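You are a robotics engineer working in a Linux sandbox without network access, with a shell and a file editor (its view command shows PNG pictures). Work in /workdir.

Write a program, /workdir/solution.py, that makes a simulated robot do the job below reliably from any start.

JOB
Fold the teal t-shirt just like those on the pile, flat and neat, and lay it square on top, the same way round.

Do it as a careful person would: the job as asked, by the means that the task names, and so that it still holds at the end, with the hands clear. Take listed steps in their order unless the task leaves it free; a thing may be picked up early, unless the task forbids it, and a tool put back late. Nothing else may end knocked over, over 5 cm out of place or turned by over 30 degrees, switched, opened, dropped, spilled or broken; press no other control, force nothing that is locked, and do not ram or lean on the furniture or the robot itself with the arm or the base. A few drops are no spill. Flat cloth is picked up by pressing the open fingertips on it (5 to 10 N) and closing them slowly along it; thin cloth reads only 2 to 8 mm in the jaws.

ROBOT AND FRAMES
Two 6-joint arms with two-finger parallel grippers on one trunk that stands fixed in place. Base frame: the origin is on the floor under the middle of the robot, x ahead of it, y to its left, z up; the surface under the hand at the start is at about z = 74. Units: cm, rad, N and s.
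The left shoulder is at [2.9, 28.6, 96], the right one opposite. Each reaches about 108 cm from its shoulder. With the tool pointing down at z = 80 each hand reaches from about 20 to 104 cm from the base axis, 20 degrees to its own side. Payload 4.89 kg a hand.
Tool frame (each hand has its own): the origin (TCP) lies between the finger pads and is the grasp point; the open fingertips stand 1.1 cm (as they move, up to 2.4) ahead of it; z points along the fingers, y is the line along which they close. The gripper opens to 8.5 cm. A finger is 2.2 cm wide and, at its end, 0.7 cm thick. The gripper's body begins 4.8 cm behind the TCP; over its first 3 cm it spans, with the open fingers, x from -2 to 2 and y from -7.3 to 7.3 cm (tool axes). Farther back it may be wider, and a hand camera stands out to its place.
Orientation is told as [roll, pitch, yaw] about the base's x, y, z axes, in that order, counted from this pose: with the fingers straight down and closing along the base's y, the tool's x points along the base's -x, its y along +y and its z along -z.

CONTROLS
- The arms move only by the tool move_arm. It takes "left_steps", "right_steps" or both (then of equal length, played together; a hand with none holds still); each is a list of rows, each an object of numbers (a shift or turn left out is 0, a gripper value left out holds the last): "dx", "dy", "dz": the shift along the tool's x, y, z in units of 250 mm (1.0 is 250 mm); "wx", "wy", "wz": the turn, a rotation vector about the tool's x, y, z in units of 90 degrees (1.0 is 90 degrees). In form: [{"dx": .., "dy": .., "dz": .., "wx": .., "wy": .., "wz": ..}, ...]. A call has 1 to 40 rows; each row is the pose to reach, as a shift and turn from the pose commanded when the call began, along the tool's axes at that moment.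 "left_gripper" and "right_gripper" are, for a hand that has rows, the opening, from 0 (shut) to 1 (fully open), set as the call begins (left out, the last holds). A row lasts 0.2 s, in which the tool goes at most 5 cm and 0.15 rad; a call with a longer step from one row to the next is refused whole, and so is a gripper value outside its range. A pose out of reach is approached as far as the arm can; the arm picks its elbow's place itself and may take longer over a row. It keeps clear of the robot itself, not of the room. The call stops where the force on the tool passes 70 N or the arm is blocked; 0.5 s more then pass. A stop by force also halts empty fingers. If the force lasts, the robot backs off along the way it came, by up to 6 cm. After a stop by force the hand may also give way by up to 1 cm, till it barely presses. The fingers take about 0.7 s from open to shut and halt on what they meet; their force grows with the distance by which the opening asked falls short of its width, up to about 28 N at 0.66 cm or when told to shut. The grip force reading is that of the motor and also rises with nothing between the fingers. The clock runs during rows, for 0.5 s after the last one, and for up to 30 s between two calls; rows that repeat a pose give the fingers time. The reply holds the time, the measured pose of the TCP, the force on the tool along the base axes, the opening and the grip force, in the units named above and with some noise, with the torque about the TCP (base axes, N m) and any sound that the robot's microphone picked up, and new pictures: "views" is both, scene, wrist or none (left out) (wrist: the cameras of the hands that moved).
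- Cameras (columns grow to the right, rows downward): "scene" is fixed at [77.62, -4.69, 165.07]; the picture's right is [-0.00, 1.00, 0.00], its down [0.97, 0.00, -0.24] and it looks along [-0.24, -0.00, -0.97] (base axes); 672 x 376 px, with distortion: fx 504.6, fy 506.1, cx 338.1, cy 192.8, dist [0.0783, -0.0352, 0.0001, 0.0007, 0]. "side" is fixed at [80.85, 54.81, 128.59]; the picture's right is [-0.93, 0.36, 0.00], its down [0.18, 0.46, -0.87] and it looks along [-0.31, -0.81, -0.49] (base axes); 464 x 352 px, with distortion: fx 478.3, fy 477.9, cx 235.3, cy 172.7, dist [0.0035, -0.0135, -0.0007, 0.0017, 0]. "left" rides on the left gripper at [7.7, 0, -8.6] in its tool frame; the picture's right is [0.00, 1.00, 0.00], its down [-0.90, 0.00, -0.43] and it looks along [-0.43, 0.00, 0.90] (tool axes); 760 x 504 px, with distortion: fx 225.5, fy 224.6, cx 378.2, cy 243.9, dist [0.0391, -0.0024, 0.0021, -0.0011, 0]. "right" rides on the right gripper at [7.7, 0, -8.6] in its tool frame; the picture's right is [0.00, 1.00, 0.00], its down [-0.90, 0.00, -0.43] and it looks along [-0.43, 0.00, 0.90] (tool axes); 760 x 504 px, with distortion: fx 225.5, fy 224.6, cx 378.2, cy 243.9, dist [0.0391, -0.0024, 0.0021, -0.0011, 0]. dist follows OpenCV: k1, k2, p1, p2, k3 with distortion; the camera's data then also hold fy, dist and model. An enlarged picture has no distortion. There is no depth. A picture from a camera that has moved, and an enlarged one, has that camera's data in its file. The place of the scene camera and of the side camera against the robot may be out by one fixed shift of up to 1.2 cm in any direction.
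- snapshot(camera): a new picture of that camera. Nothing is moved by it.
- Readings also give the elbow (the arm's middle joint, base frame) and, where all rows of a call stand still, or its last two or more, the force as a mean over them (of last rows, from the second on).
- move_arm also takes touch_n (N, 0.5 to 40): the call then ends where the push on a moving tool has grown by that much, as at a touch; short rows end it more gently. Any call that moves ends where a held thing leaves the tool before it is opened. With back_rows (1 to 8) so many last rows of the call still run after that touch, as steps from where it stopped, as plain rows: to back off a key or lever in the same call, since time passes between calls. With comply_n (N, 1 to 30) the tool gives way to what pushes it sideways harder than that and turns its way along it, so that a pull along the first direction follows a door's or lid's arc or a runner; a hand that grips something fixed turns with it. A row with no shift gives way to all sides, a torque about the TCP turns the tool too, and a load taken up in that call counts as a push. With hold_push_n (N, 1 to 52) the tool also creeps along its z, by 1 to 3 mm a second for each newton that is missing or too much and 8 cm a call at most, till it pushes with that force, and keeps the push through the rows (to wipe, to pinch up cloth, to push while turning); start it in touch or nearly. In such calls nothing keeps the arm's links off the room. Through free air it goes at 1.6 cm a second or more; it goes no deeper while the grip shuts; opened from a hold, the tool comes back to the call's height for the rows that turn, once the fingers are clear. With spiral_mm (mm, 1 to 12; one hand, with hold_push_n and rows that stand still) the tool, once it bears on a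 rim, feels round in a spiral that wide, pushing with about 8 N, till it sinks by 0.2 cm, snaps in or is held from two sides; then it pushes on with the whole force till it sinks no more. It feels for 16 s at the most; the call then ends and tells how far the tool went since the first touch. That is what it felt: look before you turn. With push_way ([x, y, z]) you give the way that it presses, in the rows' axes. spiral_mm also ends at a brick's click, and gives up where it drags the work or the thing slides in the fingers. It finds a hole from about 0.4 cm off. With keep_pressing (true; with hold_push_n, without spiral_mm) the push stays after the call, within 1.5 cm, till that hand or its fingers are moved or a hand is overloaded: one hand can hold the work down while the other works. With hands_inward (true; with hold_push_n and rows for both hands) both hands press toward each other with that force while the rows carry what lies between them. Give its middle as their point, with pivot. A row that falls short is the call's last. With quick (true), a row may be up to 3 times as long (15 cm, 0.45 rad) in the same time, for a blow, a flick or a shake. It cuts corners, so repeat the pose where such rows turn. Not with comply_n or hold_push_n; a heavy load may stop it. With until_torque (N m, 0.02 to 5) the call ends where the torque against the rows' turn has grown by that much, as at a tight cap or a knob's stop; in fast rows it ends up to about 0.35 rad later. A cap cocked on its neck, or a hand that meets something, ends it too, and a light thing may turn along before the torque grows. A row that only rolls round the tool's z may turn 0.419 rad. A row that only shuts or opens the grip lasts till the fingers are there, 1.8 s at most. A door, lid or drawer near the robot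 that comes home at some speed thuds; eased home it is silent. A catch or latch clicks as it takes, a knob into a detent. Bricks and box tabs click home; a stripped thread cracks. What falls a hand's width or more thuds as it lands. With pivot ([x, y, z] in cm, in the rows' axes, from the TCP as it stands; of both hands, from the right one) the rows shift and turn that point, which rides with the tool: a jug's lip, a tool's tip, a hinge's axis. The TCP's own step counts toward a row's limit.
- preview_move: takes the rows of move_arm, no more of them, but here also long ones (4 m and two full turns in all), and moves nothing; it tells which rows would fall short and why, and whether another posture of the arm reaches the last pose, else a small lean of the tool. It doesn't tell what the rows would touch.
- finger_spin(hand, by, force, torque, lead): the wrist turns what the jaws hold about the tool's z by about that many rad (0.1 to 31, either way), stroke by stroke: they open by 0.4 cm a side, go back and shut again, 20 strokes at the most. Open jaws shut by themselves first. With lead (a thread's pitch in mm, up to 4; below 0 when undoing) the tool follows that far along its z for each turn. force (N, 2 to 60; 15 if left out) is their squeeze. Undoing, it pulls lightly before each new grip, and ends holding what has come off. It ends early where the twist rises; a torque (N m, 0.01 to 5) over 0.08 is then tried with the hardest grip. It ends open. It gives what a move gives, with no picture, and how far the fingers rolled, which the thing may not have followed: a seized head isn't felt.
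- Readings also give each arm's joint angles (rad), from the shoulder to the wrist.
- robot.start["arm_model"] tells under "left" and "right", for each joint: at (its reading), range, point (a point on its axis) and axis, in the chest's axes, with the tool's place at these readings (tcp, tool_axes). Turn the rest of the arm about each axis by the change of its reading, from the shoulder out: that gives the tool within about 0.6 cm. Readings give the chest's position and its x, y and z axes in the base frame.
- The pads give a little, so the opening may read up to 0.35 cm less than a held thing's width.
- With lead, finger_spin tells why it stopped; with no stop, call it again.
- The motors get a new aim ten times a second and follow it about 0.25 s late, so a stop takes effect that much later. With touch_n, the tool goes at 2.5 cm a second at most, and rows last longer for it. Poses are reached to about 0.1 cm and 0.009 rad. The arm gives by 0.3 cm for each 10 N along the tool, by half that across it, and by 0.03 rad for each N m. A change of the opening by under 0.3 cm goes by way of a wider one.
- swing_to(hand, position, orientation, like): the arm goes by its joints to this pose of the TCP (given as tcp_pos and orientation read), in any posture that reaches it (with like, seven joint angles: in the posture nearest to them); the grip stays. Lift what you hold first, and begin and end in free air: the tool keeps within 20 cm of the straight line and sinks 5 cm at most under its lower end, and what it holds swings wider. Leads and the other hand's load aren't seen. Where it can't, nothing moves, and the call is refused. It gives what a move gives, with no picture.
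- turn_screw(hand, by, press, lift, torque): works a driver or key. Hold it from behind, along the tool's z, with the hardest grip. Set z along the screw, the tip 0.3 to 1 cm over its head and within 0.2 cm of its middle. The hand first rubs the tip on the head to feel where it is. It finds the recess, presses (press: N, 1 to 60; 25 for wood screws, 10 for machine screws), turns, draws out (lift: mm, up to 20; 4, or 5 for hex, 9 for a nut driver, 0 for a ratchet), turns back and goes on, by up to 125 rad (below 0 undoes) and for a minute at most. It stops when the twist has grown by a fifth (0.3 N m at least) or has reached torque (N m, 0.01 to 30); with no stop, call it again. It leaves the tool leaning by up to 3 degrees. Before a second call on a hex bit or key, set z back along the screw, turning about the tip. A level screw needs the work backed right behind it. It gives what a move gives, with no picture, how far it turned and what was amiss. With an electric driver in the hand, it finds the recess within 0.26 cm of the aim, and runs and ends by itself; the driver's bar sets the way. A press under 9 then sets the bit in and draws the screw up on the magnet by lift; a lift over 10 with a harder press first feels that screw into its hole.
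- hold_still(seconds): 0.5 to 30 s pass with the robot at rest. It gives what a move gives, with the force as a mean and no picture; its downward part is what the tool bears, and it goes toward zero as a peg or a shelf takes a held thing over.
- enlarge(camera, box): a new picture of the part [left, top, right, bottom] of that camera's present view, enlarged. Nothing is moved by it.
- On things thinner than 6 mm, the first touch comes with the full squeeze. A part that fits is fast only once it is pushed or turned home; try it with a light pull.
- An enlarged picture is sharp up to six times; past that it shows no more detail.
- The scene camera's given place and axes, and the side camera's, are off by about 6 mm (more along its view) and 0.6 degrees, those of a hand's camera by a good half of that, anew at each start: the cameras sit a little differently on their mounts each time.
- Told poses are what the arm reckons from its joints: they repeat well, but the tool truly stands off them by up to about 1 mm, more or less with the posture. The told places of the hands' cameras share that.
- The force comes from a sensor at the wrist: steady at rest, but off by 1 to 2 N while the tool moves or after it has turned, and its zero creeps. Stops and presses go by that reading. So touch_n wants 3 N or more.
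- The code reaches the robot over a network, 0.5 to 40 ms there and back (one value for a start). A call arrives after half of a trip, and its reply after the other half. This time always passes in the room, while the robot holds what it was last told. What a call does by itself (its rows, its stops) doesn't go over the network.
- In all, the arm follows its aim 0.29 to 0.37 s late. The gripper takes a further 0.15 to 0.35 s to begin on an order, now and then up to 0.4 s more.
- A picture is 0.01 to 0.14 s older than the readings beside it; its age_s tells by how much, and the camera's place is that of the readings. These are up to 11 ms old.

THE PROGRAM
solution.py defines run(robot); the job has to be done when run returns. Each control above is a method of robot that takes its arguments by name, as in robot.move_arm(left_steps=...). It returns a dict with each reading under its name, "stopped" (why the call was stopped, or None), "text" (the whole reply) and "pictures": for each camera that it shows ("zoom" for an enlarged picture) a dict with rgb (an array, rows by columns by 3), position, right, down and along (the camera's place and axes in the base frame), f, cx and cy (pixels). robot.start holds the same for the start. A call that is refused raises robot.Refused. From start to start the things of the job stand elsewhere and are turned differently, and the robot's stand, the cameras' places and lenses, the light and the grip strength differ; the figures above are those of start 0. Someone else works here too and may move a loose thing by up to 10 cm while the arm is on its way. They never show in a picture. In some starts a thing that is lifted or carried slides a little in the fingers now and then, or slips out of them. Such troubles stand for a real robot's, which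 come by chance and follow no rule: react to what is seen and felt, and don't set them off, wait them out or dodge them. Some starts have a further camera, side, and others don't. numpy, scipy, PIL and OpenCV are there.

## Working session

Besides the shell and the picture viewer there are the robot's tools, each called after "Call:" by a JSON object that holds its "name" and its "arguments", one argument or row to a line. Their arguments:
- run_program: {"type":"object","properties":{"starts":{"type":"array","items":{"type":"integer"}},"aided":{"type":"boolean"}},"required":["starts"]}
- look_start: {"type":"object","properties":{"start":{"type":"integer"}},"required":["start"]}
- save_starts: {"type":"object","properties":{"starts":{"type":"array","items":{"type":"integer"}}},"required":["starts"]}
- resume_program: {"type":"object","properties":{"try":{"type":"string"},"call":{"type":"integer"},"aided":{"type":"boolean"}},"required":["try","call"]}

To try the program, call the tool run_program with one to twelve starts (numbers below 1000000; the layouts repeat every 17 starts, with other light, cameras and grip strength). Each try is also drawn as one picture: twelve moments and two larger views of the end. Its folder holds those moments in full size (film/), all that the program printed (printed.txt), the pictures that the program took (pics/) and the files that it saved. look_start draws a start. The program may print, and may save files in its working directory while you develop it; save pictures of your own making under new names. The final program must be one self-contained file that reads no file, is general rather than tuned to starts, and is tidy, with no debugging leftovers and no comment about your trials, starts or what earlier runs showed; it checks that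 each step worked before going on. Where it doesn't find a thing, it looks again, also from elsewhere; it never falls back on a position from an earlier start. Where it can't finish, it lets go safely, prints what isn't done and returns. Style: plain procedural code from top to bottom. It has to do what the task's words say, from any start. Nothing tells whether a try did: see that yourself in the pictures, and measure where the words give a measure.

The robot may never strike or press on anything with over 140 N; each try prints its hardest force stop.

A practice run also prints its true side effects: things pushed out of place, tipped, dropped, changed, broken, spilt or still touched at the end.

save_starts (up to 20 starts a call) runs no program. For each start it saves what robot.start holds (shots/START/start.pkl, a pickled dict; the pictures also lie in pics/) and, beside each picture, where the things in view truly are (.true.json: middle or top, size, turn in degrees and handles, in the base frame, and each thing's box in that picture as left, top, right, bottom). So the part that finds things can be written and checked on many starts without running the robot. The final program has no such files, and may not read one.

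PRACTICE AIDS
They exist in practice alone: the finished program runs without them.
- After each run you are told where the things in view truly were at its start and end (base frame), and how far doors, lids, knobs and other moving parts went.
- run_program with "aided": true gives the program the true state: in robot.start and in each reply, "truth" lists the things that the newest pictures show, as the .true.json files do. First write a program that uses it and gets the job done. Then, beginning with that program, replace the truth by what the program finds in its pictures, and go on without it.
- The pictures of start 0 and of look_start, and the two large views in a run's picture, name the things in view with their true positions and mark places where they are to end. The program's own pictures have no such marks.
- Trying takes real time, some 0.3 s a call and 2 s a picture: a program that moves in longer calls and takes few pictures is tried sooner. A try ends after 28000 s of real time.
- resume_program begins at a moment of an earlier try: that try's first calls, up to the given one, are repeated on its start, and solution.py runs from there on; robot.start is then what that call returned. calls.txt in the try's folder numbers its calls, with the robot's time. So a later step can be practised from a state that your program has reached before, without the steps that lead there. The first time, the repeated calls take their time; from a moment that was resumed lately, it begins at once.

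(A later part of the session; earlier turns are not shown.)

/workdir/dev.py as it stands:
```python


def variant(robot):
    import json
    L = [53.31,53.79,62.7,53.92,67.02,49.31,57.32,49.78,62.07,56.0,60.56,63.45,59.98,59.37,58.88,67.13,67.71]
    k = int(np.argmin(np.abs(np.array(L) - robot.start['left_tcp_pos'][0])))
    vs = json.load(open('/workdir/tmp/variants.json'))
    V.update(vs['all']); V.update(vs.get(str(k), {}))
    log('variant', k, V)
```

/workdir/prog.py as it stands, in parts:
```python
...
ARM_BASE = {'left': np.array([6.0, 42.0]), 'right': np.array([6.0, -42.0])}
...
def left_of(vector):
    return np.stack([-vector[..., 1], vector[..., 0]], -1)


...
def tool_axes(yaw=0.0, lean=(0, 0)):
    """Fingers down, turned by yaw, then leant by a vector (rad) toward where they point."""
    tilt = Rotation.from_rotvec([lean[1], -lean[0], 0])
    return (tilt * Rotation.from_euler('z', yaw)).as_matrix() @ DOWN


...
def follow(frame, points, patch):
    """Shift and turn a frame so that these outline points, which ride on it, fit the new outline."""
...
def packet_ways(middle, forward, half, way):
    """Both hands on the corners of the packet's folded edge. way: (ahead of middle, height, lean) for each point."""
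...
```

View /workdir/tmp/a.png

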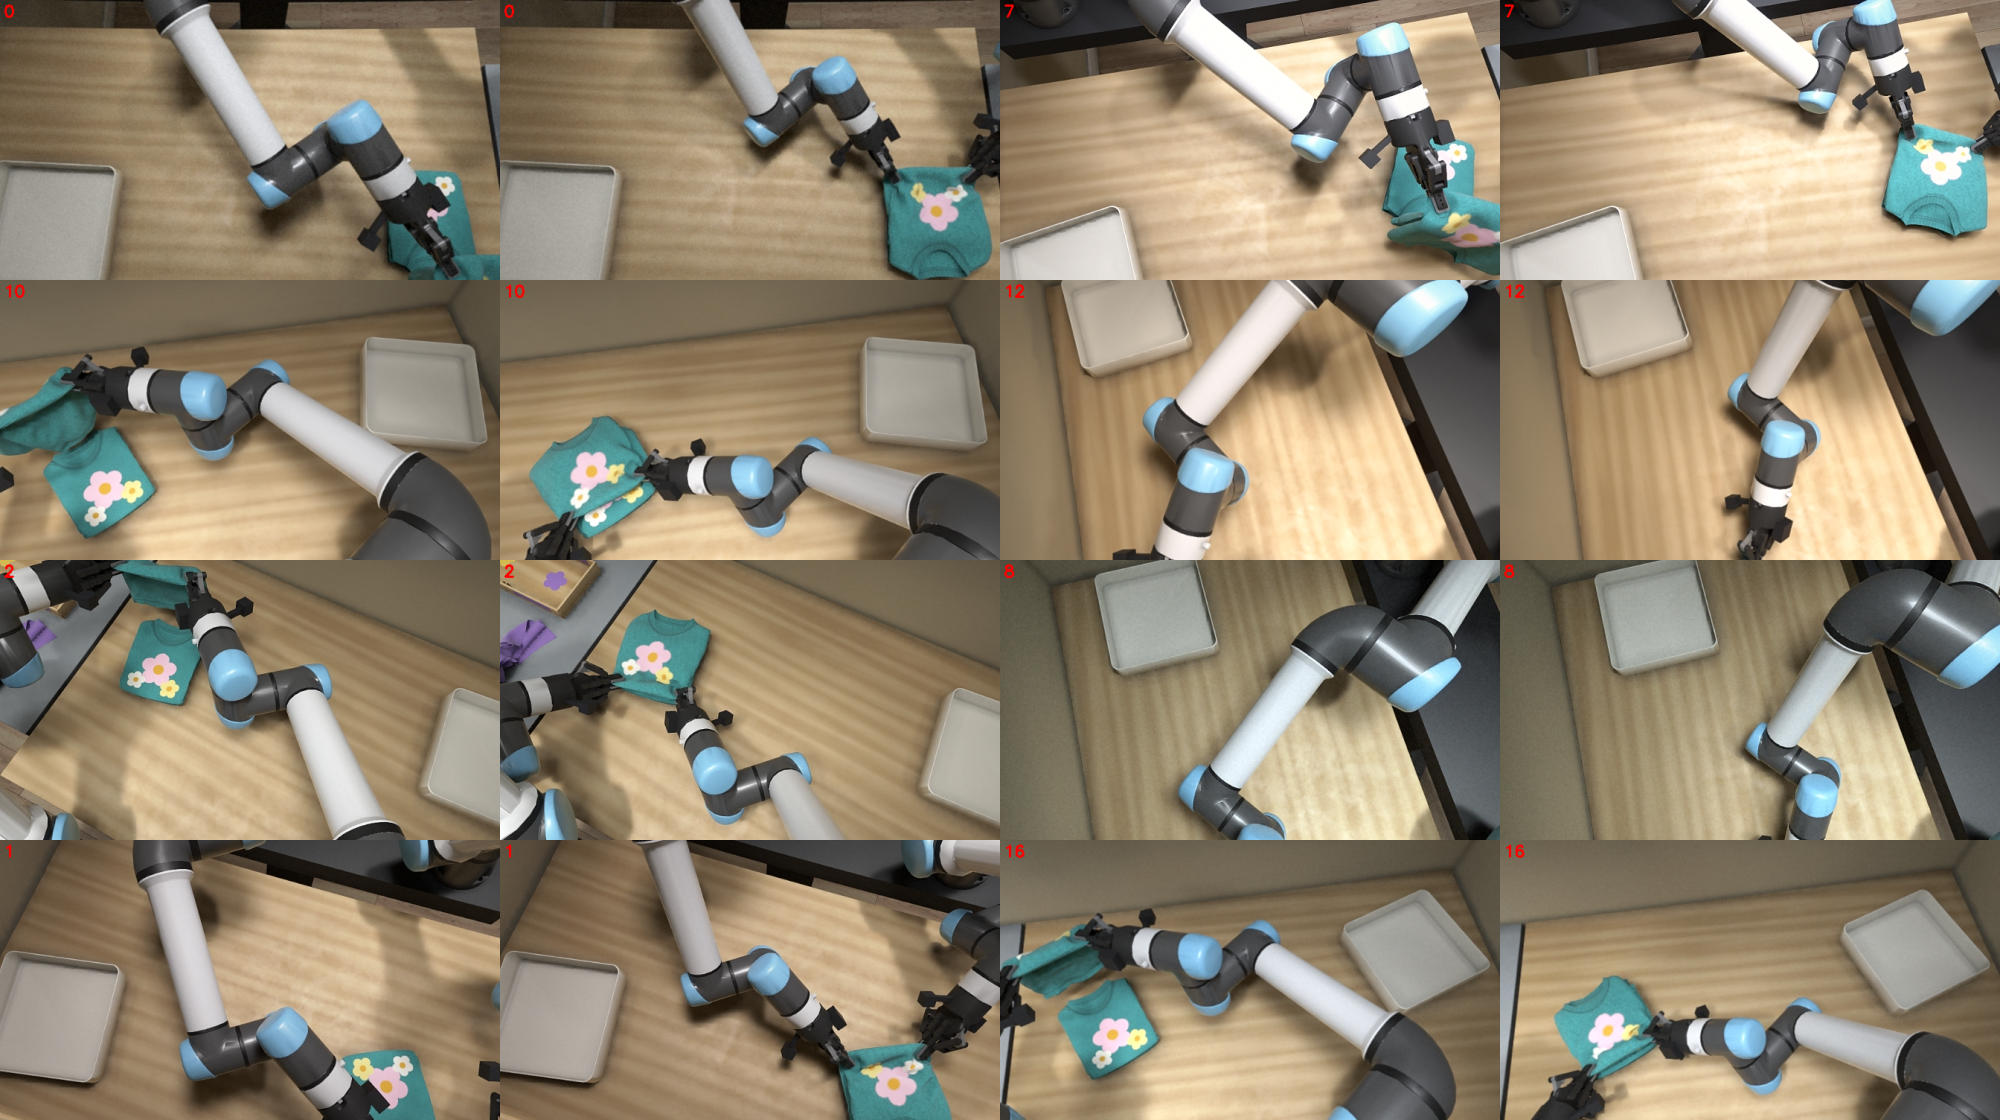

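```bash
cd /workdir && cat > tmp/stuck.py <<'E'
import sys; sys.path.insert(0,'/workdir')
import numpy as np, kin, prog as P, fake2
print(np.array(kin.AM['left']['range']).round(2).tolist())
print(np.array(kin.AM['left']['point']).round(1).tolist(),np.round(kin.AM['left']['tcp'],1))
def show(name,pos,yawdeg,lean):
    u=np.array([np.cos(np.radians(yawdeg)),np.sin(np.radians(yawdeg))])
    R=P.packet_ways(np.zeros(2),u,7,[(0,0,lean)])['left'][0][1]
    print(name); kin.follow('left',[((50,20,104),P.tool_axes(1.57)),(pos,R)])
show('1 stuck',(49.39,42.48,81.31),22,0.72)
show('10 stuck',(52.25,41.46,82.48),29,0.88)
show('8 stuck',(49.99,43.74,80.5),18,0.79)
show('2 stuck',(45.24,46.35,81.1),12,0.72)
show('16 stuck',(48.64,45.65,80.66),24,0.73)
show('14 ok',(42.7,61,81),0,0.7)
show('7 ok',(57.7,56,81),-24,0.7)
show('12 ok',(53,33.5,81),17,0.7)
E
python3 tmp/stuck.py | grep -v "(50\|50\. "; grep -h "^t=" runs/021_start12/log.txt | tail -6 | cut -c1-140
```

```text
[[-2.97, 2.97], [-1.66, 1.95], [0.0, 0.0], [0.03, 2.86], [-1.15, 4.76], [-2.97, 2.97], [-3.05, 3.05]]
[[6.0, 42.0, 0.0], [2.9, 28.6, 0.0], [2.9, 28.6, 0.0], [8.5, 40.7, 42.4], [46.4, 32.0, 37.7], [43.6, 19.6, 37.7], [53.3, 17.4, 27.7]] [53.3 17.4 13.5]
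1 stuck
left [49.39 42.48 81.31] q [-0.82  0.63  2.78  3.81  0.74  1.08] err 0.0 worst 0.0 elbow [ 24.  60. 130.] w1 [16. 52. 93.] w2 [26. 43. 93.]
10 stuck
left [52.25 41.46 82.48] q [-0.68  0.86  2.71  4.36  0.84  1.42] err 0.0 worst 0.0 elbow [ 31.  62. 124.] w1 [19. 51. 88.] w2 [27. 42. 88.]
8 stuck
left [49.99 43.74 80.5 ] q [-0.87  0.69  2.75  3.78  0.66  0.92] err 0.0 worst 0.0 elbow [ 24.  62. 129.] w1 [16. 53. 91.] w2 [26. 45. 91.]
2 stuck
left [45.24 46.35 81.1 ] q [-1.07  0.31  2.79  2.99  0.67  0.42] err 0.0 worst 0.0 elbow [ 13.  53. 136.] w1 [14. 54. 97.] w2 [25. 48. 97.]
16 stuck
left [48.64 45.65 80.66] q [-0.92  0.65  2.79  3.77  0.71  0.98] err 0.0 worst 0.0 elbow [ 22.  62. 130.] w1 [15. 53. 92.] w2 [25. 45. 92.]
14 ok
left [42.7 61.  81. ] q [-1.28  0.29  2.39  2.13  0.83 -0.15] err 0.0 worst 0.0 elbow [ 10.  54. 137.] w1 [ 15.  70. 102.] w2 [ 27.  67. 102.]
7 ok
left [57.7 56.  81. ] q [-0.85  0.53  1.96  1.95  0.83 -0.14] err 0.0 worst 0.0 elbow [ 21.  58. 133.] w1 [ 36.  76. 101.] w2 [ 46.  67. 101.]
12 ok
t=165.3  ('l', [76.13, 38.78, 100.46], [1.3, 3.2, -3.6], 0.76, 25.6) ('r', [80.89, 23.43, 100.2], [0.3, 1.4, 0.5], 0.68, 27.3)
t=168.9  ('l', [57.99, 33.06, 80.64], [4.4, 3.7, 3.5], 0.79, 26.7) ('r', [62.76, 17.56, 80.54], [4.2, 3.9, 8.5], 0.76, 27.0)
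t=171.2  ('l', [58.03, 33.05, 80.75], [1.9, 5.3, -1.7], 2.48, 0.1) ('r', [62.85, 17.55, 80.71], [1.4, -1.4, 1.9], 2.52, 0.1)
t=172.9  ('l', [53.25, 33.7, 89.53], [0.8, 4.0, -2.7], 2.48, 0.2) ('r', [59.2, 14.36, 89.33], [-0.7, 0.0, -0.8], 2.52, 0.0)
t=176.6  ('r', [44.99, -35.83, 104.42], [-0.3, 0.0, 0.0], 3.52, 0.0)
t=180.1  ('l', [73.23, 28.43, 110.48], [-0.2, 0.1, 0.2], 3.48, 0.1)
```

```bash
cd /workdir && cat > tmp/reach.py <<'E'
import sys; sys.path.insert(0,'/workdir')
import numpy as np, kin, prog as P, fake2
for k,(x,y,a) in fake2.PILES.items():
    u=np.array([np.cos(np.radians(a+90)),np.sin(np.radians(a+90))]); c=np.array([x,y])
    out=[]
    for lean in (1.0,1.2,1.4,1.57):
        q=np.array([0.6,1.2,0.8,2.8,1.5,-1.2]); best=None
        for far in np.arange(-8,14,0.5):
            p,R=P.packet_ways(c,u,6.8,[(far,23,lean)])['right'][0]
            q,e=kin.ik('right',p,R,q)
            if e>0.1 and best is not None: break
            if e<0.1: best=far; qq=q.copy()
        d=np.linalg.norm(c+best*u-6.8*P.left_of(u)-P.ARM_BASE['right'])
        out.append((float(best),round(float(d),1),round(float(qq[3]),1)))
    o2=[]
    for lean in (0.8,0.6,0.45,0.3):
        q=np.array([-0.8,0.5,2.2,2.5,0.8,0.4])
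        p,R=P.packet_ways(c,u,6.8,[(-9,5.6,lean)])['left'][0]; p=p-3*R[:,2]
        q,e=kin.ik('left',p,R,q); w=kin.fk('left',q)[2][3]
        o2.append(round(float(np.linalg.norm(w-[6,42,96])),0))
    print(k,(x,y,a+90),out,o2)
E
python3 tmp/reach.py
```

```text
0 (74.4, 35.5, 1) [(13.5, 108.4, 2.9), (13.5, 108.4, 3.1), (13.5, 108.4, 3.3), (13.5, 108.4, 3.3)] [33.0, 36.0, 40.0, 44.0]
1 (80, 44.5, 22) [(-0.5, 110.4, 2.6), (-0.5, 110.4, 2.9), (-1.0, 110.0, 3.1), (-3.0, 108.1, 3.3)] [33.0, 36.0, 39.0, 42.0]
2 (61.9, 40, 12) [(13.5, 105.3, 3.0), (13.5, 105.3, 3.2), (13.5, 105.3, 3.4), (13.5, 105.3, 3.6)] [16.0, 21.0, 24.0, 28.0]
3 (72.1, 29.9, -31) [(13.5, 94.8, 3.1), (13.5, 94.8, 3.3), (13.5, 94.8, 3.6), (13.5, 94.8, 3.7)] [49.0, 52.0, 54.0, 57.0]
4 (76.2, 45.7, -8) [(6.0, 109.9, 2.6), (5.0, 109.3, 2.9), (2.5, 107.9, 3.1), (-1.0, 106.0, 3.3)] [45.0, 48.0, 51.0, 54.0]
5 (68.2, 44.6, 3) [(13.5, 110.7, 2.7), (13.5, 110.7, 2.9), (12.0, 109.7, 3.1), (10.0, 108.2, 3.3)] [30.0, 34.0, 37.0, 41.0]
6 (63.2, 35.1, 9) [(13.5, 101.9, 3.1), (13.5, 101.9, 3.3), (13.5, 101.9, 3.6), (13.5, 101.9, 3.7)] [17.0, 21.0, 25.0, 29.0]
7 (66.6, 40.9, -24) [(13.5, 100.0, 3.0), (13.5, 100.0, 3.2), (13.5, 100.0, 3.4), (13.5, 100.0, 3.5)] [46.0, 48.0, 50.0, 52.0]
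8 (71.3, 43.9, 20) [(7.0, 110.5, 2.6), (7.5, 111.0, 2.8), (6.5, 110.1, 3.1), (5.0, 108.8, 3.3)] [24.0, 27.0, 31.0, 35.0]
9 (77.8, 37.1, -20) [(13.5, 106.7, 2.9), (13.5, 106.7, 3.1), (13.5, 106.7, 3.2), (10.5, 105.2, 3.3)] [50.0, 53.0, 56.0, 59.0]
10 (62.8, 37.4, 29) [(13.5, 107.6, 2.8), (13.5, 107.6, 3.1), (13.5, 107.6, 3.3), (13.5, 107.6, 3.3)] [12.0, 13.0, 16.0, 20.0]
11 (63.7, 39.5, 23) [(13.5, 108.5, 2.8), (13.5, 108.5, 3.1), (13.5, 108.5, 3.2), (13.5, 108.5, 3.3)] [13.0, 17.0, 20.0, 24.0]
12 (70.5, 28.4, 17) [(13.5, 104.4, 3.0), (13.5, 104.4, 3.2), (13.5, 104.4, 3.4), (13.5, 104.4, 3.6)] [23.0, 25.0, 27.0, 31.0]
13 (60.9, 33.8, -15) [(13.5, 93.3, 3.3), (13.5, 93.3, 3.5), (13.5, 93.3, 3.7), (13.5, 93.3, 3.9)] [30.0, 33.0, 36.0, 39.0]
14 (57.2, 50.2, 0) [(13.5, 107.1, 2.9), (13.5, 107.1, 3.1), (13.5, 107.1, 3.3), (13.5, 107.1, 3.3)] [30.0, 32.0, 35.0, 38.0]
15 (57.3, 48.7, -10) [(13.5, 103.4, 3.0), (13.5, 103.4, 3.2), (13.5, 103.4, 3.3), (13.5, 103.4, 3.5)] [36.0, 38.0, 40.0, 42.0]
16 (71.9, 44.5, 23) [(5.5, 110.5, 2.6), (5.5, 110.5, 2.9), (5.0, 110.0, 3.1), (3.0, 108.2, 3.3)] [24.0, 27.0, 30.0, 34.0]
```

```bash
cd /workdir; wc -l prog.py dev.py exp.py; cat tmp/variants.json; sed -n 1,420p prog.py
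```

```text
  815 prog.py
    9 dev.py
  134 exp.py
  958 total
{"all": {"tol": 6, "limit": 115, "film": 1, "away": 1}, "0": {"pulls": 0}, "4": {"pulls": 0}, "7": {"pulls": 0}, "13": {"pulls": 0}, "1": {"pulls": 1}, "3": {"pulls": 1}, "10": {"pulls": 1}, "8": {"pulls": 1, "drag": 1}, "12": {"pulls": 1, "drag": 1}, "2": {"away": 0, "pulls": 1, "drag": 1}, "16": {"away": 0, "pulls": 1, "drag": 1}, "9": {"away": 0, "pulls": 1}}"""Spread the teal t-shirt face down, fold it like those on the pile and lay it on top.

Lengths are in cm. A frame on the table is (origin, across, up): "up" points from a
shirt's hem to its collar. Heights are those of the fingertips above the table.
"""
import cv2
import numpy as np
from scipy import ndimage
from scipy.optimize import least_squares
from scipy.spatial.transform import Rotation

TABLE = 74.0
FINGERTIP = 2.4
OPEN_FINGERTIP = 1.1
FULL_OPENING = 8.5
BODY_WIDTH = 31.6
SHIRT_LENGTH = 42.0
ROUNDING = 1.7
RIGHT_REACH = 108.5
SLANT = 0.6
BITE = 2.4
QUARTER = np.pi / 2
DOWN = np.diag([-1.0, 1.0, -1.0])
SIDE = {'left': 1, 'right': -1}
OTHER = {'left': 'right', 'right': 'left'}
ARM_BASE = {'left': np.array([6.0, 42.0]), 'right': np.array([6.0, -42.0])}

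PIXELS_PER_CM = 4
MAP_CORNER = np.array([15.0, -50.0])
MAP_SHAPE = (90 * PIXELS_PER_CM, 120 * PIXELS_PER_CM)
MAP_XY = MAP_CORNER + np.moveaxis(np.indices(MAP_SHAPE), 0, -1) / PIXELS_PER_CM

readings = {}
aim = {}
pile = {}
V = {}  #DEV


def log(*a):  #DEV
    with open('log.txt', 'a') as f:  #DEV
        print(*[np.round(x, 2).tolist() if isinstance(x, (np.ndarray, float)) else x for x in a], file=f)  #DEV


# ---------------------------------------------------------------- geometry

def unit(vector):
    return vector / max(np.linalg.norm(vector), 1e-9)


def left_of(vector):
    return np.stack([-vector[..., 1], vector[..., 0]], -1)


def jaw_yaw(direction, near=0.0):
    """The yaw nearest to `near` at which the jaws close along `direction`."""
    yaw = np.arctan2(direction[1], direction[0]) - QUARTER
    return near + (yaw - near + QUARTER) % np.pi - QUARTER


def to_table(frame, across, up):
    return frame[0] + across * frame[1] + up * frame[2]


def to_frame(frame, points):
    return (points - frame[0]) @ frame[1], (points - frame[0]) @ frame[2]


def tool_axes(yaw=0.0, lean=(0, 0)):
    """Fingers down, turned by yaw, then leant by a vector (rad) toward where they point."""
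    tilt = Rotation.from_rotvec([lean[1], -lean[0], 0])
    return (tilt * Rotation.from_euler('z', yaw)).as_matrix() @ DOWN


def tip_at(xy, height, yaw=0.0, lean=(0, 0)):
    axes = tool_axes(yaw, lean)
    return np.array([xy[0], xy[1], TABLE + height]) - FINGERTIP * axes[:, 2], axes


def tip_xy(hand):
    position, axes = aim[hand]
    return (position + FINGERTIP * axes[:, 2])[:2]


def hand_yaw(hand):
    closing = aim[hand][1][:, 1]
    return np.arctan2(-closing[0], closing[1])


# ---------------------------------------------------------------- moving

def measured_pose(hand):
    turn = Rotation.from_euler('xyz', readings[hand + '_orientation']).as_matrix()
    return np.array(readings[hand + '_tcp_pos'], float), turn @ DOWN


def sample_ways(ways, step):
    """Cut the hands' way points into equally many poses, each short enough for a row."""
    poses = {hand: [aim[hand]] for hand in ways}
    for i in range(max(len(way) for way in ways.values())):
        legs = {}
        for hand, way in ways.items():
            position, axes = poses[hand][-1]
            goal, goal_axes = way[min(i, len(way) - 1)]
            legs[hand] = position, axes, goal - position, Rotation.from_matrix(axes.T @ goal_axes).as_rotvec()
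        count = int(max(max(np.linalg.norm(leg[2]) / step, np.linalg.norm(leg[3]) / 0.14) for leg in legs.values())) + 1
        for hand, (position, axes, shift, turn) in legs.items():
            for part in np.arange(1, count + 1) / count:
                poses[hand].append((position + shift * part, axes @ Rotation.from_rotvec(turn * part).as_matrix()))
    return {hand: way[1:] for hand, way in poses.items()}


def rows_for(hand, poses):
    origin, origin_axes = aim[hand]
    rows = []
    last_turn = np.zeros(3)
    for position, axes in poses:
        turn = Rotation.from_matrix(origin_axes.T @ axes).as_rotvec()
        if np.linalg.norm(turn - last_turn) > 3:
            turn *= 1 - 2 * np.pi / np.linalg.norm(turn)
        last_turn = turn
        values = np.r_[origin_axes.T @ (position - origin) / 25, turn / QUARTER]
        rows.append(dict(zip(('dx', 'dy', 'dz', 'wx', 'wy', 'wz'), values.tolist())))
    return rows


def move(robot, ways, opening=None, step=4.6, **options):
    """Take the hands through their way points together; True if nothing stopped them."""
    poses = sample_ways(ways, step)
    for first in range(0, len(next(iter(poses.values()))), 40):
        arguments = dict(options)
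        for hand in ways:
            arguments[hand + '_steps'] = rows_for(hand, poses[hand][first:first + 40])
            if opening is not None:
                arguments[hand + '_gripper'] = opening / FULL_OPENING
        readings.update(robot.move_arm(**arguments))
        log('t=%.1f' % readings['clock'], (readings['stopped'] or '')[:70], *[l[:200] for l in readings['text'].split('\n') if 'reach' in l or 'short' in l or 'sound' in l], *[(h[0], readings[h + '_tcp_pos'], readings[h + '_contact_force'], readings[h + '_opening'], readings[h + '_finger_force']) for h in ways])  #DEV
        for hand in ways:
            aim[hand] = poses[hand][first:first + 40][-1]
            if readings['stopped'] or np.linalg.norm(measured_pose(hand)[0] - aim[hand][0]) > 1.5:
                aim[hand] = measured_pose(hand)
        if readings['stopped']:
            return False
    return True


def holds(hand):
    return 0.07 < readings[hand + '_opening'] < 2.5 and readings[hand + '_finger_force'] > 1.5


def shifted(hand, by):
    return aim[hand][0] + by, aim[hand][1]


def let_go(robot, hands, opening=3.5):
    move(robot, {hand: [aim[hand]] for hand in hands}, opening)


def way_off_the_cloth(hand):
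    """Draw the fingers back along themselves, then up."""
    rise = max(0.0, TABLE + 14 - aim[hand][0][2])
    back = -min(rise, 3) * aim[hand][1][:, 2]
    return [shifted(hand, back), shifted(hand, [back[0], back[1], rise])] if rise else []


def go_above(robot, goals, **options):
    """Take empty hands to poses in free air."""
    return move(robot, {hand: way_off_the_cloth(hand) + [goal] for hand, goal in goals.items()}, 3.5, **options)


def pinch(robot, grips, opening=3.5, height=-0.2, inward=(0, 0)):
    """Press the open fingertips on the cloth and close them. grips: hand -> (place, yaw).

    With `inward`, the finger on that side stands still, so the rest of the cloth stays put.
    """
    def pressing(hand, level):
        place, yaw = grips[hand]
        outward = place - ARM_BASE[hand]
        sideways = np.array([np.cos(yaw), np.sin(yaw)])
        lean = np.clip((np.linalg.norm(outward) - 86) / 25, 0, 0.6)
        return tip_at(place, level + 0.8 * lean, yaw, lean * np.sign(sideways @ outward) * sideways)

    log('PINCH', *[(h, np.round(g[0], 1).tolist(), round(float(g[1]), 2)) for h, g in grips.items()])  #DEV
    if any(way_off_the_cloth(hand) for hand in grips):
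        go_above(robot, {hand: pressing(hand, 14) for hand in grips})
    levels = dict.fromkeys(grips, height)
    ways = {hand: [pressing(hand, level) for level in (9, 2, height + 1, height + 0.4, height)] for hand in grips}
    if not move(robot, ways, opening):
        return False
    for _ in range(3):
        light = [hand for hand in grips if readings[hand + '_contact_force'][2] < 3]
        for hand in light:
            levels[hand] -= 0.2
        if light:
            move(robot, {hand: [pressing(hand, levels[hand])] for hand in light})
    move(robot, {hand: [shifted(hand, np.r_[inward, 0] * opening / 2)] for hand in grips}, 0, step=1)
    if all(holds(hand) for hand in grips):
        return True
    let_go(robot, grips)
    return False


def carry(robot, ways, step=4.6):
    """Move hands that hold the cloth; True if they all arrive with it."""
    return move(robot, ways, 0, step) and all(holds(hand) for hand in ways)


# ---------------------------------------------------------------- seeing

def project(picture, points):
    offset = points - np.array(picture['position'])
    depth = np.maximum(offset @ np.array(picture['along']), 1e-3)
    x = offset @ np.array(picture['right']) / depth
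    y = offset @ np.array(picture['down']) / depth
    k1, k2, p1, p2, k3 = picture['dist']
    r2 = np.minimum(x * x + y * y, 5)
    radial = 1 + k1 * r2 + k2 * r2 ** 2 + k3 * r2 ** 3
    column = (x * radial + 2 * p1 * x * y + p2 * (r2 + 2 * x * x)) * picture['f'] + picture['cx']
    row = (y * radial + p1 * (r2 + 2 * y * y) + 2 * p2 * x * y) * picture['fy'] + picture['cy']
    return np.clip(column, -9, 9999).astype(np.float32), np.clip(row, -9, 9999).astype(np.float32)


def teal_map(pictures, height):
    """Where the hand cameras see teal, on a level map at this height above the table."""
    total = np.zeros(MAP_SHAPE)
    count = np.zeros(MAP_SHAPE)
    for picture in pictures:
        column, row = project(picture, np.dstack([MAP_XY, np.full(MAP_SHAPE, TABLE + height)]))
        rgb = cv2.remap(np.ascontiguousarray(picture['rgb']), column, row, cv2.INTER_LINEAR).astype(float)
        rows, columns = picture['rgb'].shape[:2]
        above_fingers = row < picture['cy'] + 34 + 0.6 * np.maximum(0, abs(column - picture['cx']) - 95)
        seen = (column > 1) & (column < columns - 2) & (row > 1) & (row < rows - 2) & above_fingers
        total += seen * (rgb[..., 1] - rgb[..., 0]) / (rgb[..., 1] + rgb[..., 0] + 12)
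        count += seen
    return ndimage.binary_opening(total / np.maximum(count, 1) > 0.13, np.ones((3, 3))).astype(np.uint8)


def patches(teal):
    """The shirt-sized teal patches, largest first, each with its outline running anticlockwise."""
    found = []
    for contour in cv2.findContours(teal, cv2.RETR_EXTERNAL, cv2.CHAIN_APPROX_NONE)[0]:
        area = cv2.contourArea(contour) / PIXELS_PER_CM ** 2
        if area < 120:
            continue
        inside = cv2.drawContours(np.zeros_like(teal), [contour], -1, 1, -1)
        hull = cv2.drawContours(np.zeros_like(teal), [cv2.convexHull(contour)], -1, 1, -1)
        outline = ndimage.gaussian_filter1d(MAP_CORNER + contour[:, 0, ::-1] / PIXELS_PER_CM, 1, axis=0, mode='wrap')
        if cv2.contourArea(outline.astype(np.float32), True) < 0:
            outline = outline[::-1]
        way = np.r_[0, np.cumsum(np.linalg.norm(np.diff(outline, axis=0), axis=1))]
        outline = np.stack([np.interp(np.arange(0, way[-1], 0.5), way, column) for column in outline.T], 1)
        depth = ndimage.distance_transform_edt(inside) - ndimage.distance_transform_edt(1 - inside) + 0.5 - inside
        found.append({'area': area, 'outline': outline, 'depth': depth / PIXELS_PER_CM,
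                      'middle': MAP_XY[hull > 0].mean(0), 'holes': MAP_XY[inside > teal],
                      'print': MAP_XY[ndimage.binary_opening(hull > teal, iterations=5)]})
    return sorted(found, key=lambda patch: -patch['area'])


def depth_at(patch, points):
    """How far inside the patch's outline the points lie."""
    return ndimage.map_coordinates(patch['depth'], np.moveaxis((points - MAP_CORNER) * PIXELS_PER_CM, -1, 0),
                                   order=1, mode='nearest')


def area_of(points):
    return len(points) / PIXELS_PER_CM ** 2


def as_folded(patch):
    """Centre, collar direction and size of a patch that looks like a folded shirt, print up."""
    corners = cv2.boxPoints(cv2.minAreaRect(patch['outline'].astype(np.float32))).astype(float)
    across, up = sorted((corners[1] - corners[0], corners[2] - corners[1]), key=np.linalg.norm)
    width, length = np.linalg.norm(across), np.linalg.norm(up)
    hull_area = cv2.contourArea(cv2.convexHull(patch['outline'].astype(np.float32)))
    if not (14 < width < 26 and 19 < length < 31 and hull_area > 0.88 * width * length and area_of(patch['print']) > 45):
        return None
    centre = corners.mean(0)
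    flowers = patch['print'].mean(0)
    up = unit(up * np.sign(up @ (centre - flowers)))
    return {'frame': (centre, left_of(up), up), 'width': width, 'length': length, 'flowers': flowers}


def find_pile(pictures, height):
    folded = [as_folded(patch) for patch in patches(teal_map(pictures, height))]
    return next((found for found in folded if found), None)


def find_shirt(pictures, height=0.3):
    """The largest teal patch that is not the pile."""
    seen = find_pile(pictures, pile['height'])
    if seen and np.linalg.norm(seen['flowers'] - pile['flowers']) > 3:
        pile['frame'] = pile['frame'][0] + seen['flowers'] - pile['flowers'], *pile['frame'][1:]
        pile['flowers'] = seen['flowers']
        log('PILE MOVED', pile['frame'][0])  #DEV
    teal = teal_map(pictures, height)
    across, up = to_frame(pile['frame'], MAP_XY)
    teal[(abs(across) < pile['width'] / 2 + 1.5) & (abs(up) < pile['length'] / 2 + 1.5)] = 0
    return next(iter(patches(teal)), None)


def take_pictures(robot, goals):
    readings['pictures'] = {}
    go_above(robot, goals, views='wrist')
    log('LOOK', readings['clock'], [[t.get(k) for k in ('centre', 'own_corners', 'neck', 'top_z', 'corners')] for t in readings.get('truth') or [] if t['name'] == 'teal t-shirt'], [(t['centre'], t['yaw']) for t in readings.get('truth') or [] if 'folded' in t['name']])  #DEV
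    return [readings['pictures'][hand] for hand in goals if hand in readings['pictures']]


def overview(robot, hands=SIDE, lean=0.0):
    return take_pictures(robot, {hand: tip_at((52, 15 * SIDE[hand]), 40, 0, (lean, 0)) for hand in hands})


def find_hem(patch):
    """The frame at the middle of a straight edge with two sides, a body's width apart, square to it."""
    starts = patch['outline'][:, None]
    ends = np.roll(starts, -40, 0)
    along = (ends - starts) / np.maximum(np.linalg.norm(ends - starts, axis=-1, keepdims=True), 1e-3)
    frames = (starts + ends) / 2, along, left_of(along)
    edge = depth_at(patch, to_table(frames, np.linspace(-11, 11, 9)[:, None], 0))
    left, right = (depth_at(patch, to_table(frames, side * BODY_WIDTH / 2, np.linspace(4, 12, 5)[:, None]))
                   for side in (1, -1))
    facing_the_robot = 1 - along[:, 0, 1]
    misfit = 2 * abs(edge).mean(1) + (abs(left + right) / 2 + abs(left - right) / 4).mean(1) + 0.3 * facing_the_robot
    middle, across, up = (part[np.argmin(misfit), 0] for part in frames)
    log('hem', float(misfit.min()), middle, up, patch['area'])  #DEV
    return (middle, across * np.sign(across[1]), up) if misfit.min() < 1.7 and patch['area'] > 800 else None


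def side_reach(patch, frame, levels):
    """How far the outline reaches to the frame's two sides at these levels."""
    across, up = to_frame(frame, patch['outline'])
    bands = [np.r_[0, across[abs(up - level) < 1]] for level in levels]
    return np.array([band.max() for band in bands]), np.array([-band.min() for band in bands])


def as_flat(patch, hem):
    """The frame, at the middle of the hem, of a shirt that lies spread out with its collar nearest."""
    length = to_frame(hem, patch['outline'])[1].max()
    levels = np.array([3, 7, 11, 15, 19, length - 4.5, length - 3.5])
    left, right = side_reach(patch, hem, levels)
    line, misfit = np.polyfit(levels, (left - right) / 2, 1, full=True)[:2]
    axis = unit(hem[2] + line[0] * hem[1])
    log('flat', length, line, misfit, left, right, patch['area'], area_of(patch['holes']))  #DEV
    square = abs(line[0]) < 0.12 and axis[0] < -0.9 and misfit[0] < 4
    whole = SHIRT_LENGTH - 3.5 < length < SHIRT_LENGTH + 3 and (left + right)[:5].min() > BODY_WIDTH - 2.5
    return (to_table(hem, line[1], 0), -left_of(axis), axis) if square and whole and patch['area'] > 1200 else None


def tip_grip(patch, tip, inset=1.5):
    """A place just inside this tip of the outline, and the direction from the tip into the cloth."""
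    near = MAP_XY[(patch['depth'] > 0) & (np.linalg.norm(MAP_XY - tip, axis=-1) < 4)]
    inward = unit(near.mean(0) - tip)
    return tip + inset * inward, inward


def outermost(patch, frame, side, slope, low, high):
    """The place 1 cm inside the outline, between two levels, that lies farthest out to this side."""
    points = MAP_XY[patch['depth'] > 1]
    across, up = to_frame(frame, points)
    return points[np.argmax(np.where((up > low) & (up < high), side * across + slope * up, -np.inf))]


def farthest(patch, point):
    return patch['outline'][np.argmax(np.linalg.norm(patch['outline'] - point, axis=1))]


def follow(frame, points, patch):
    """Shift and turn a frame so that these outline points, which ride on it, fit the new outline."""
    across, up = (values[:, None] for values in to_frame(frame, points))

    def moved(change):
        turn = Rotation.from_euler('z', change[2] / 20).as_matrix()[:2, :2]
        return frame[0] + change[:2], turn @ frame[1], turn @ frame[2]

    fit = least_squares(lambda change: depth_at(patch, to_table(moved(change - 10), across, up)),
                        np.full(3, 10.0), loss='soft_l1', f_scale=0.3, diff_step=0.01)
    log('follow', fit.x - 10, float(abs(fit.fun).mean()))  #DEV
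    return moved(fit.x - 10)


# ---------------------------------------------------------------- finding the pile

def survey(robot):
    """Find the pile, looking farther out if need be, and measure it from close above."""
    for lean in (0.3, 0.0, 0.5):
        pictures = overview(robot, lean=lean)
        for height in (4.0, 8.0):
            pile.update(find_pile(pictures, height) or {}, height=height)
            if 'frame' in pile and measure_pile(robot):
                return True
    return False


def measure_pile(robot):
    """Two pictures from above: the print's shift between them gives the pile's height."""
    centre = pile['frame'][0]
    pictures = [picture for offset in (7, -7)
                for picture in take_pictures(robot, {'left': tip_at(centre + [3, offset], 31)})]
    views = [find_pile([picture], pile['height']) for picture in pictures]
    if len(views) < 2 or not all(views):
        return False
    cameras = np.array([picture['position'] for picture in pictures])
    baseline = cameras[0, :2] - cameras[1, :2]
    mismatch = (views[0]['flowers'] - views[1]['flowers']) @ unit(baseline) / np.linalg.norm(baseline)
    pile['height'] -= (cameras[0, 2] - TABLE - pile['height']) * mismatch / (1 - mismatch)
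    found = find_pile(pictures, pile['height'] - ROUNDING)
    pile.update(found or {}, flowers=np.mean([view['flowers'] for view in views], 0))
    log('PILE', pile['frame'][0], float(np.degrees(np.arctan2(*pile['frame'][2][::-1])) - 90), pile['width'], pile['length'], pile['height'], np.array(to_frame(pile['frame'], pile['flowers'])))  #DEV
    return found is not None


def lane():
    """The y along which a spread shirt stays clear of the pile."""
    corners = [to_table(pile['frame'], a * pile['width'] / 2, b * pile['length'] / 2) for a in (1, -1) for b in (1, -1)]
    return float(np.clip(min(corner[1] for corner in corners) - 23, -6, 0))


# ---------------------------------------------------------------- spreading the shirt

def grip_an_end(robot, shirt):
    """The left hand takes the tip that sticks out farthest, seen from straight above if the shirt is a heap."""
    if shirt['area'] < 600:
```

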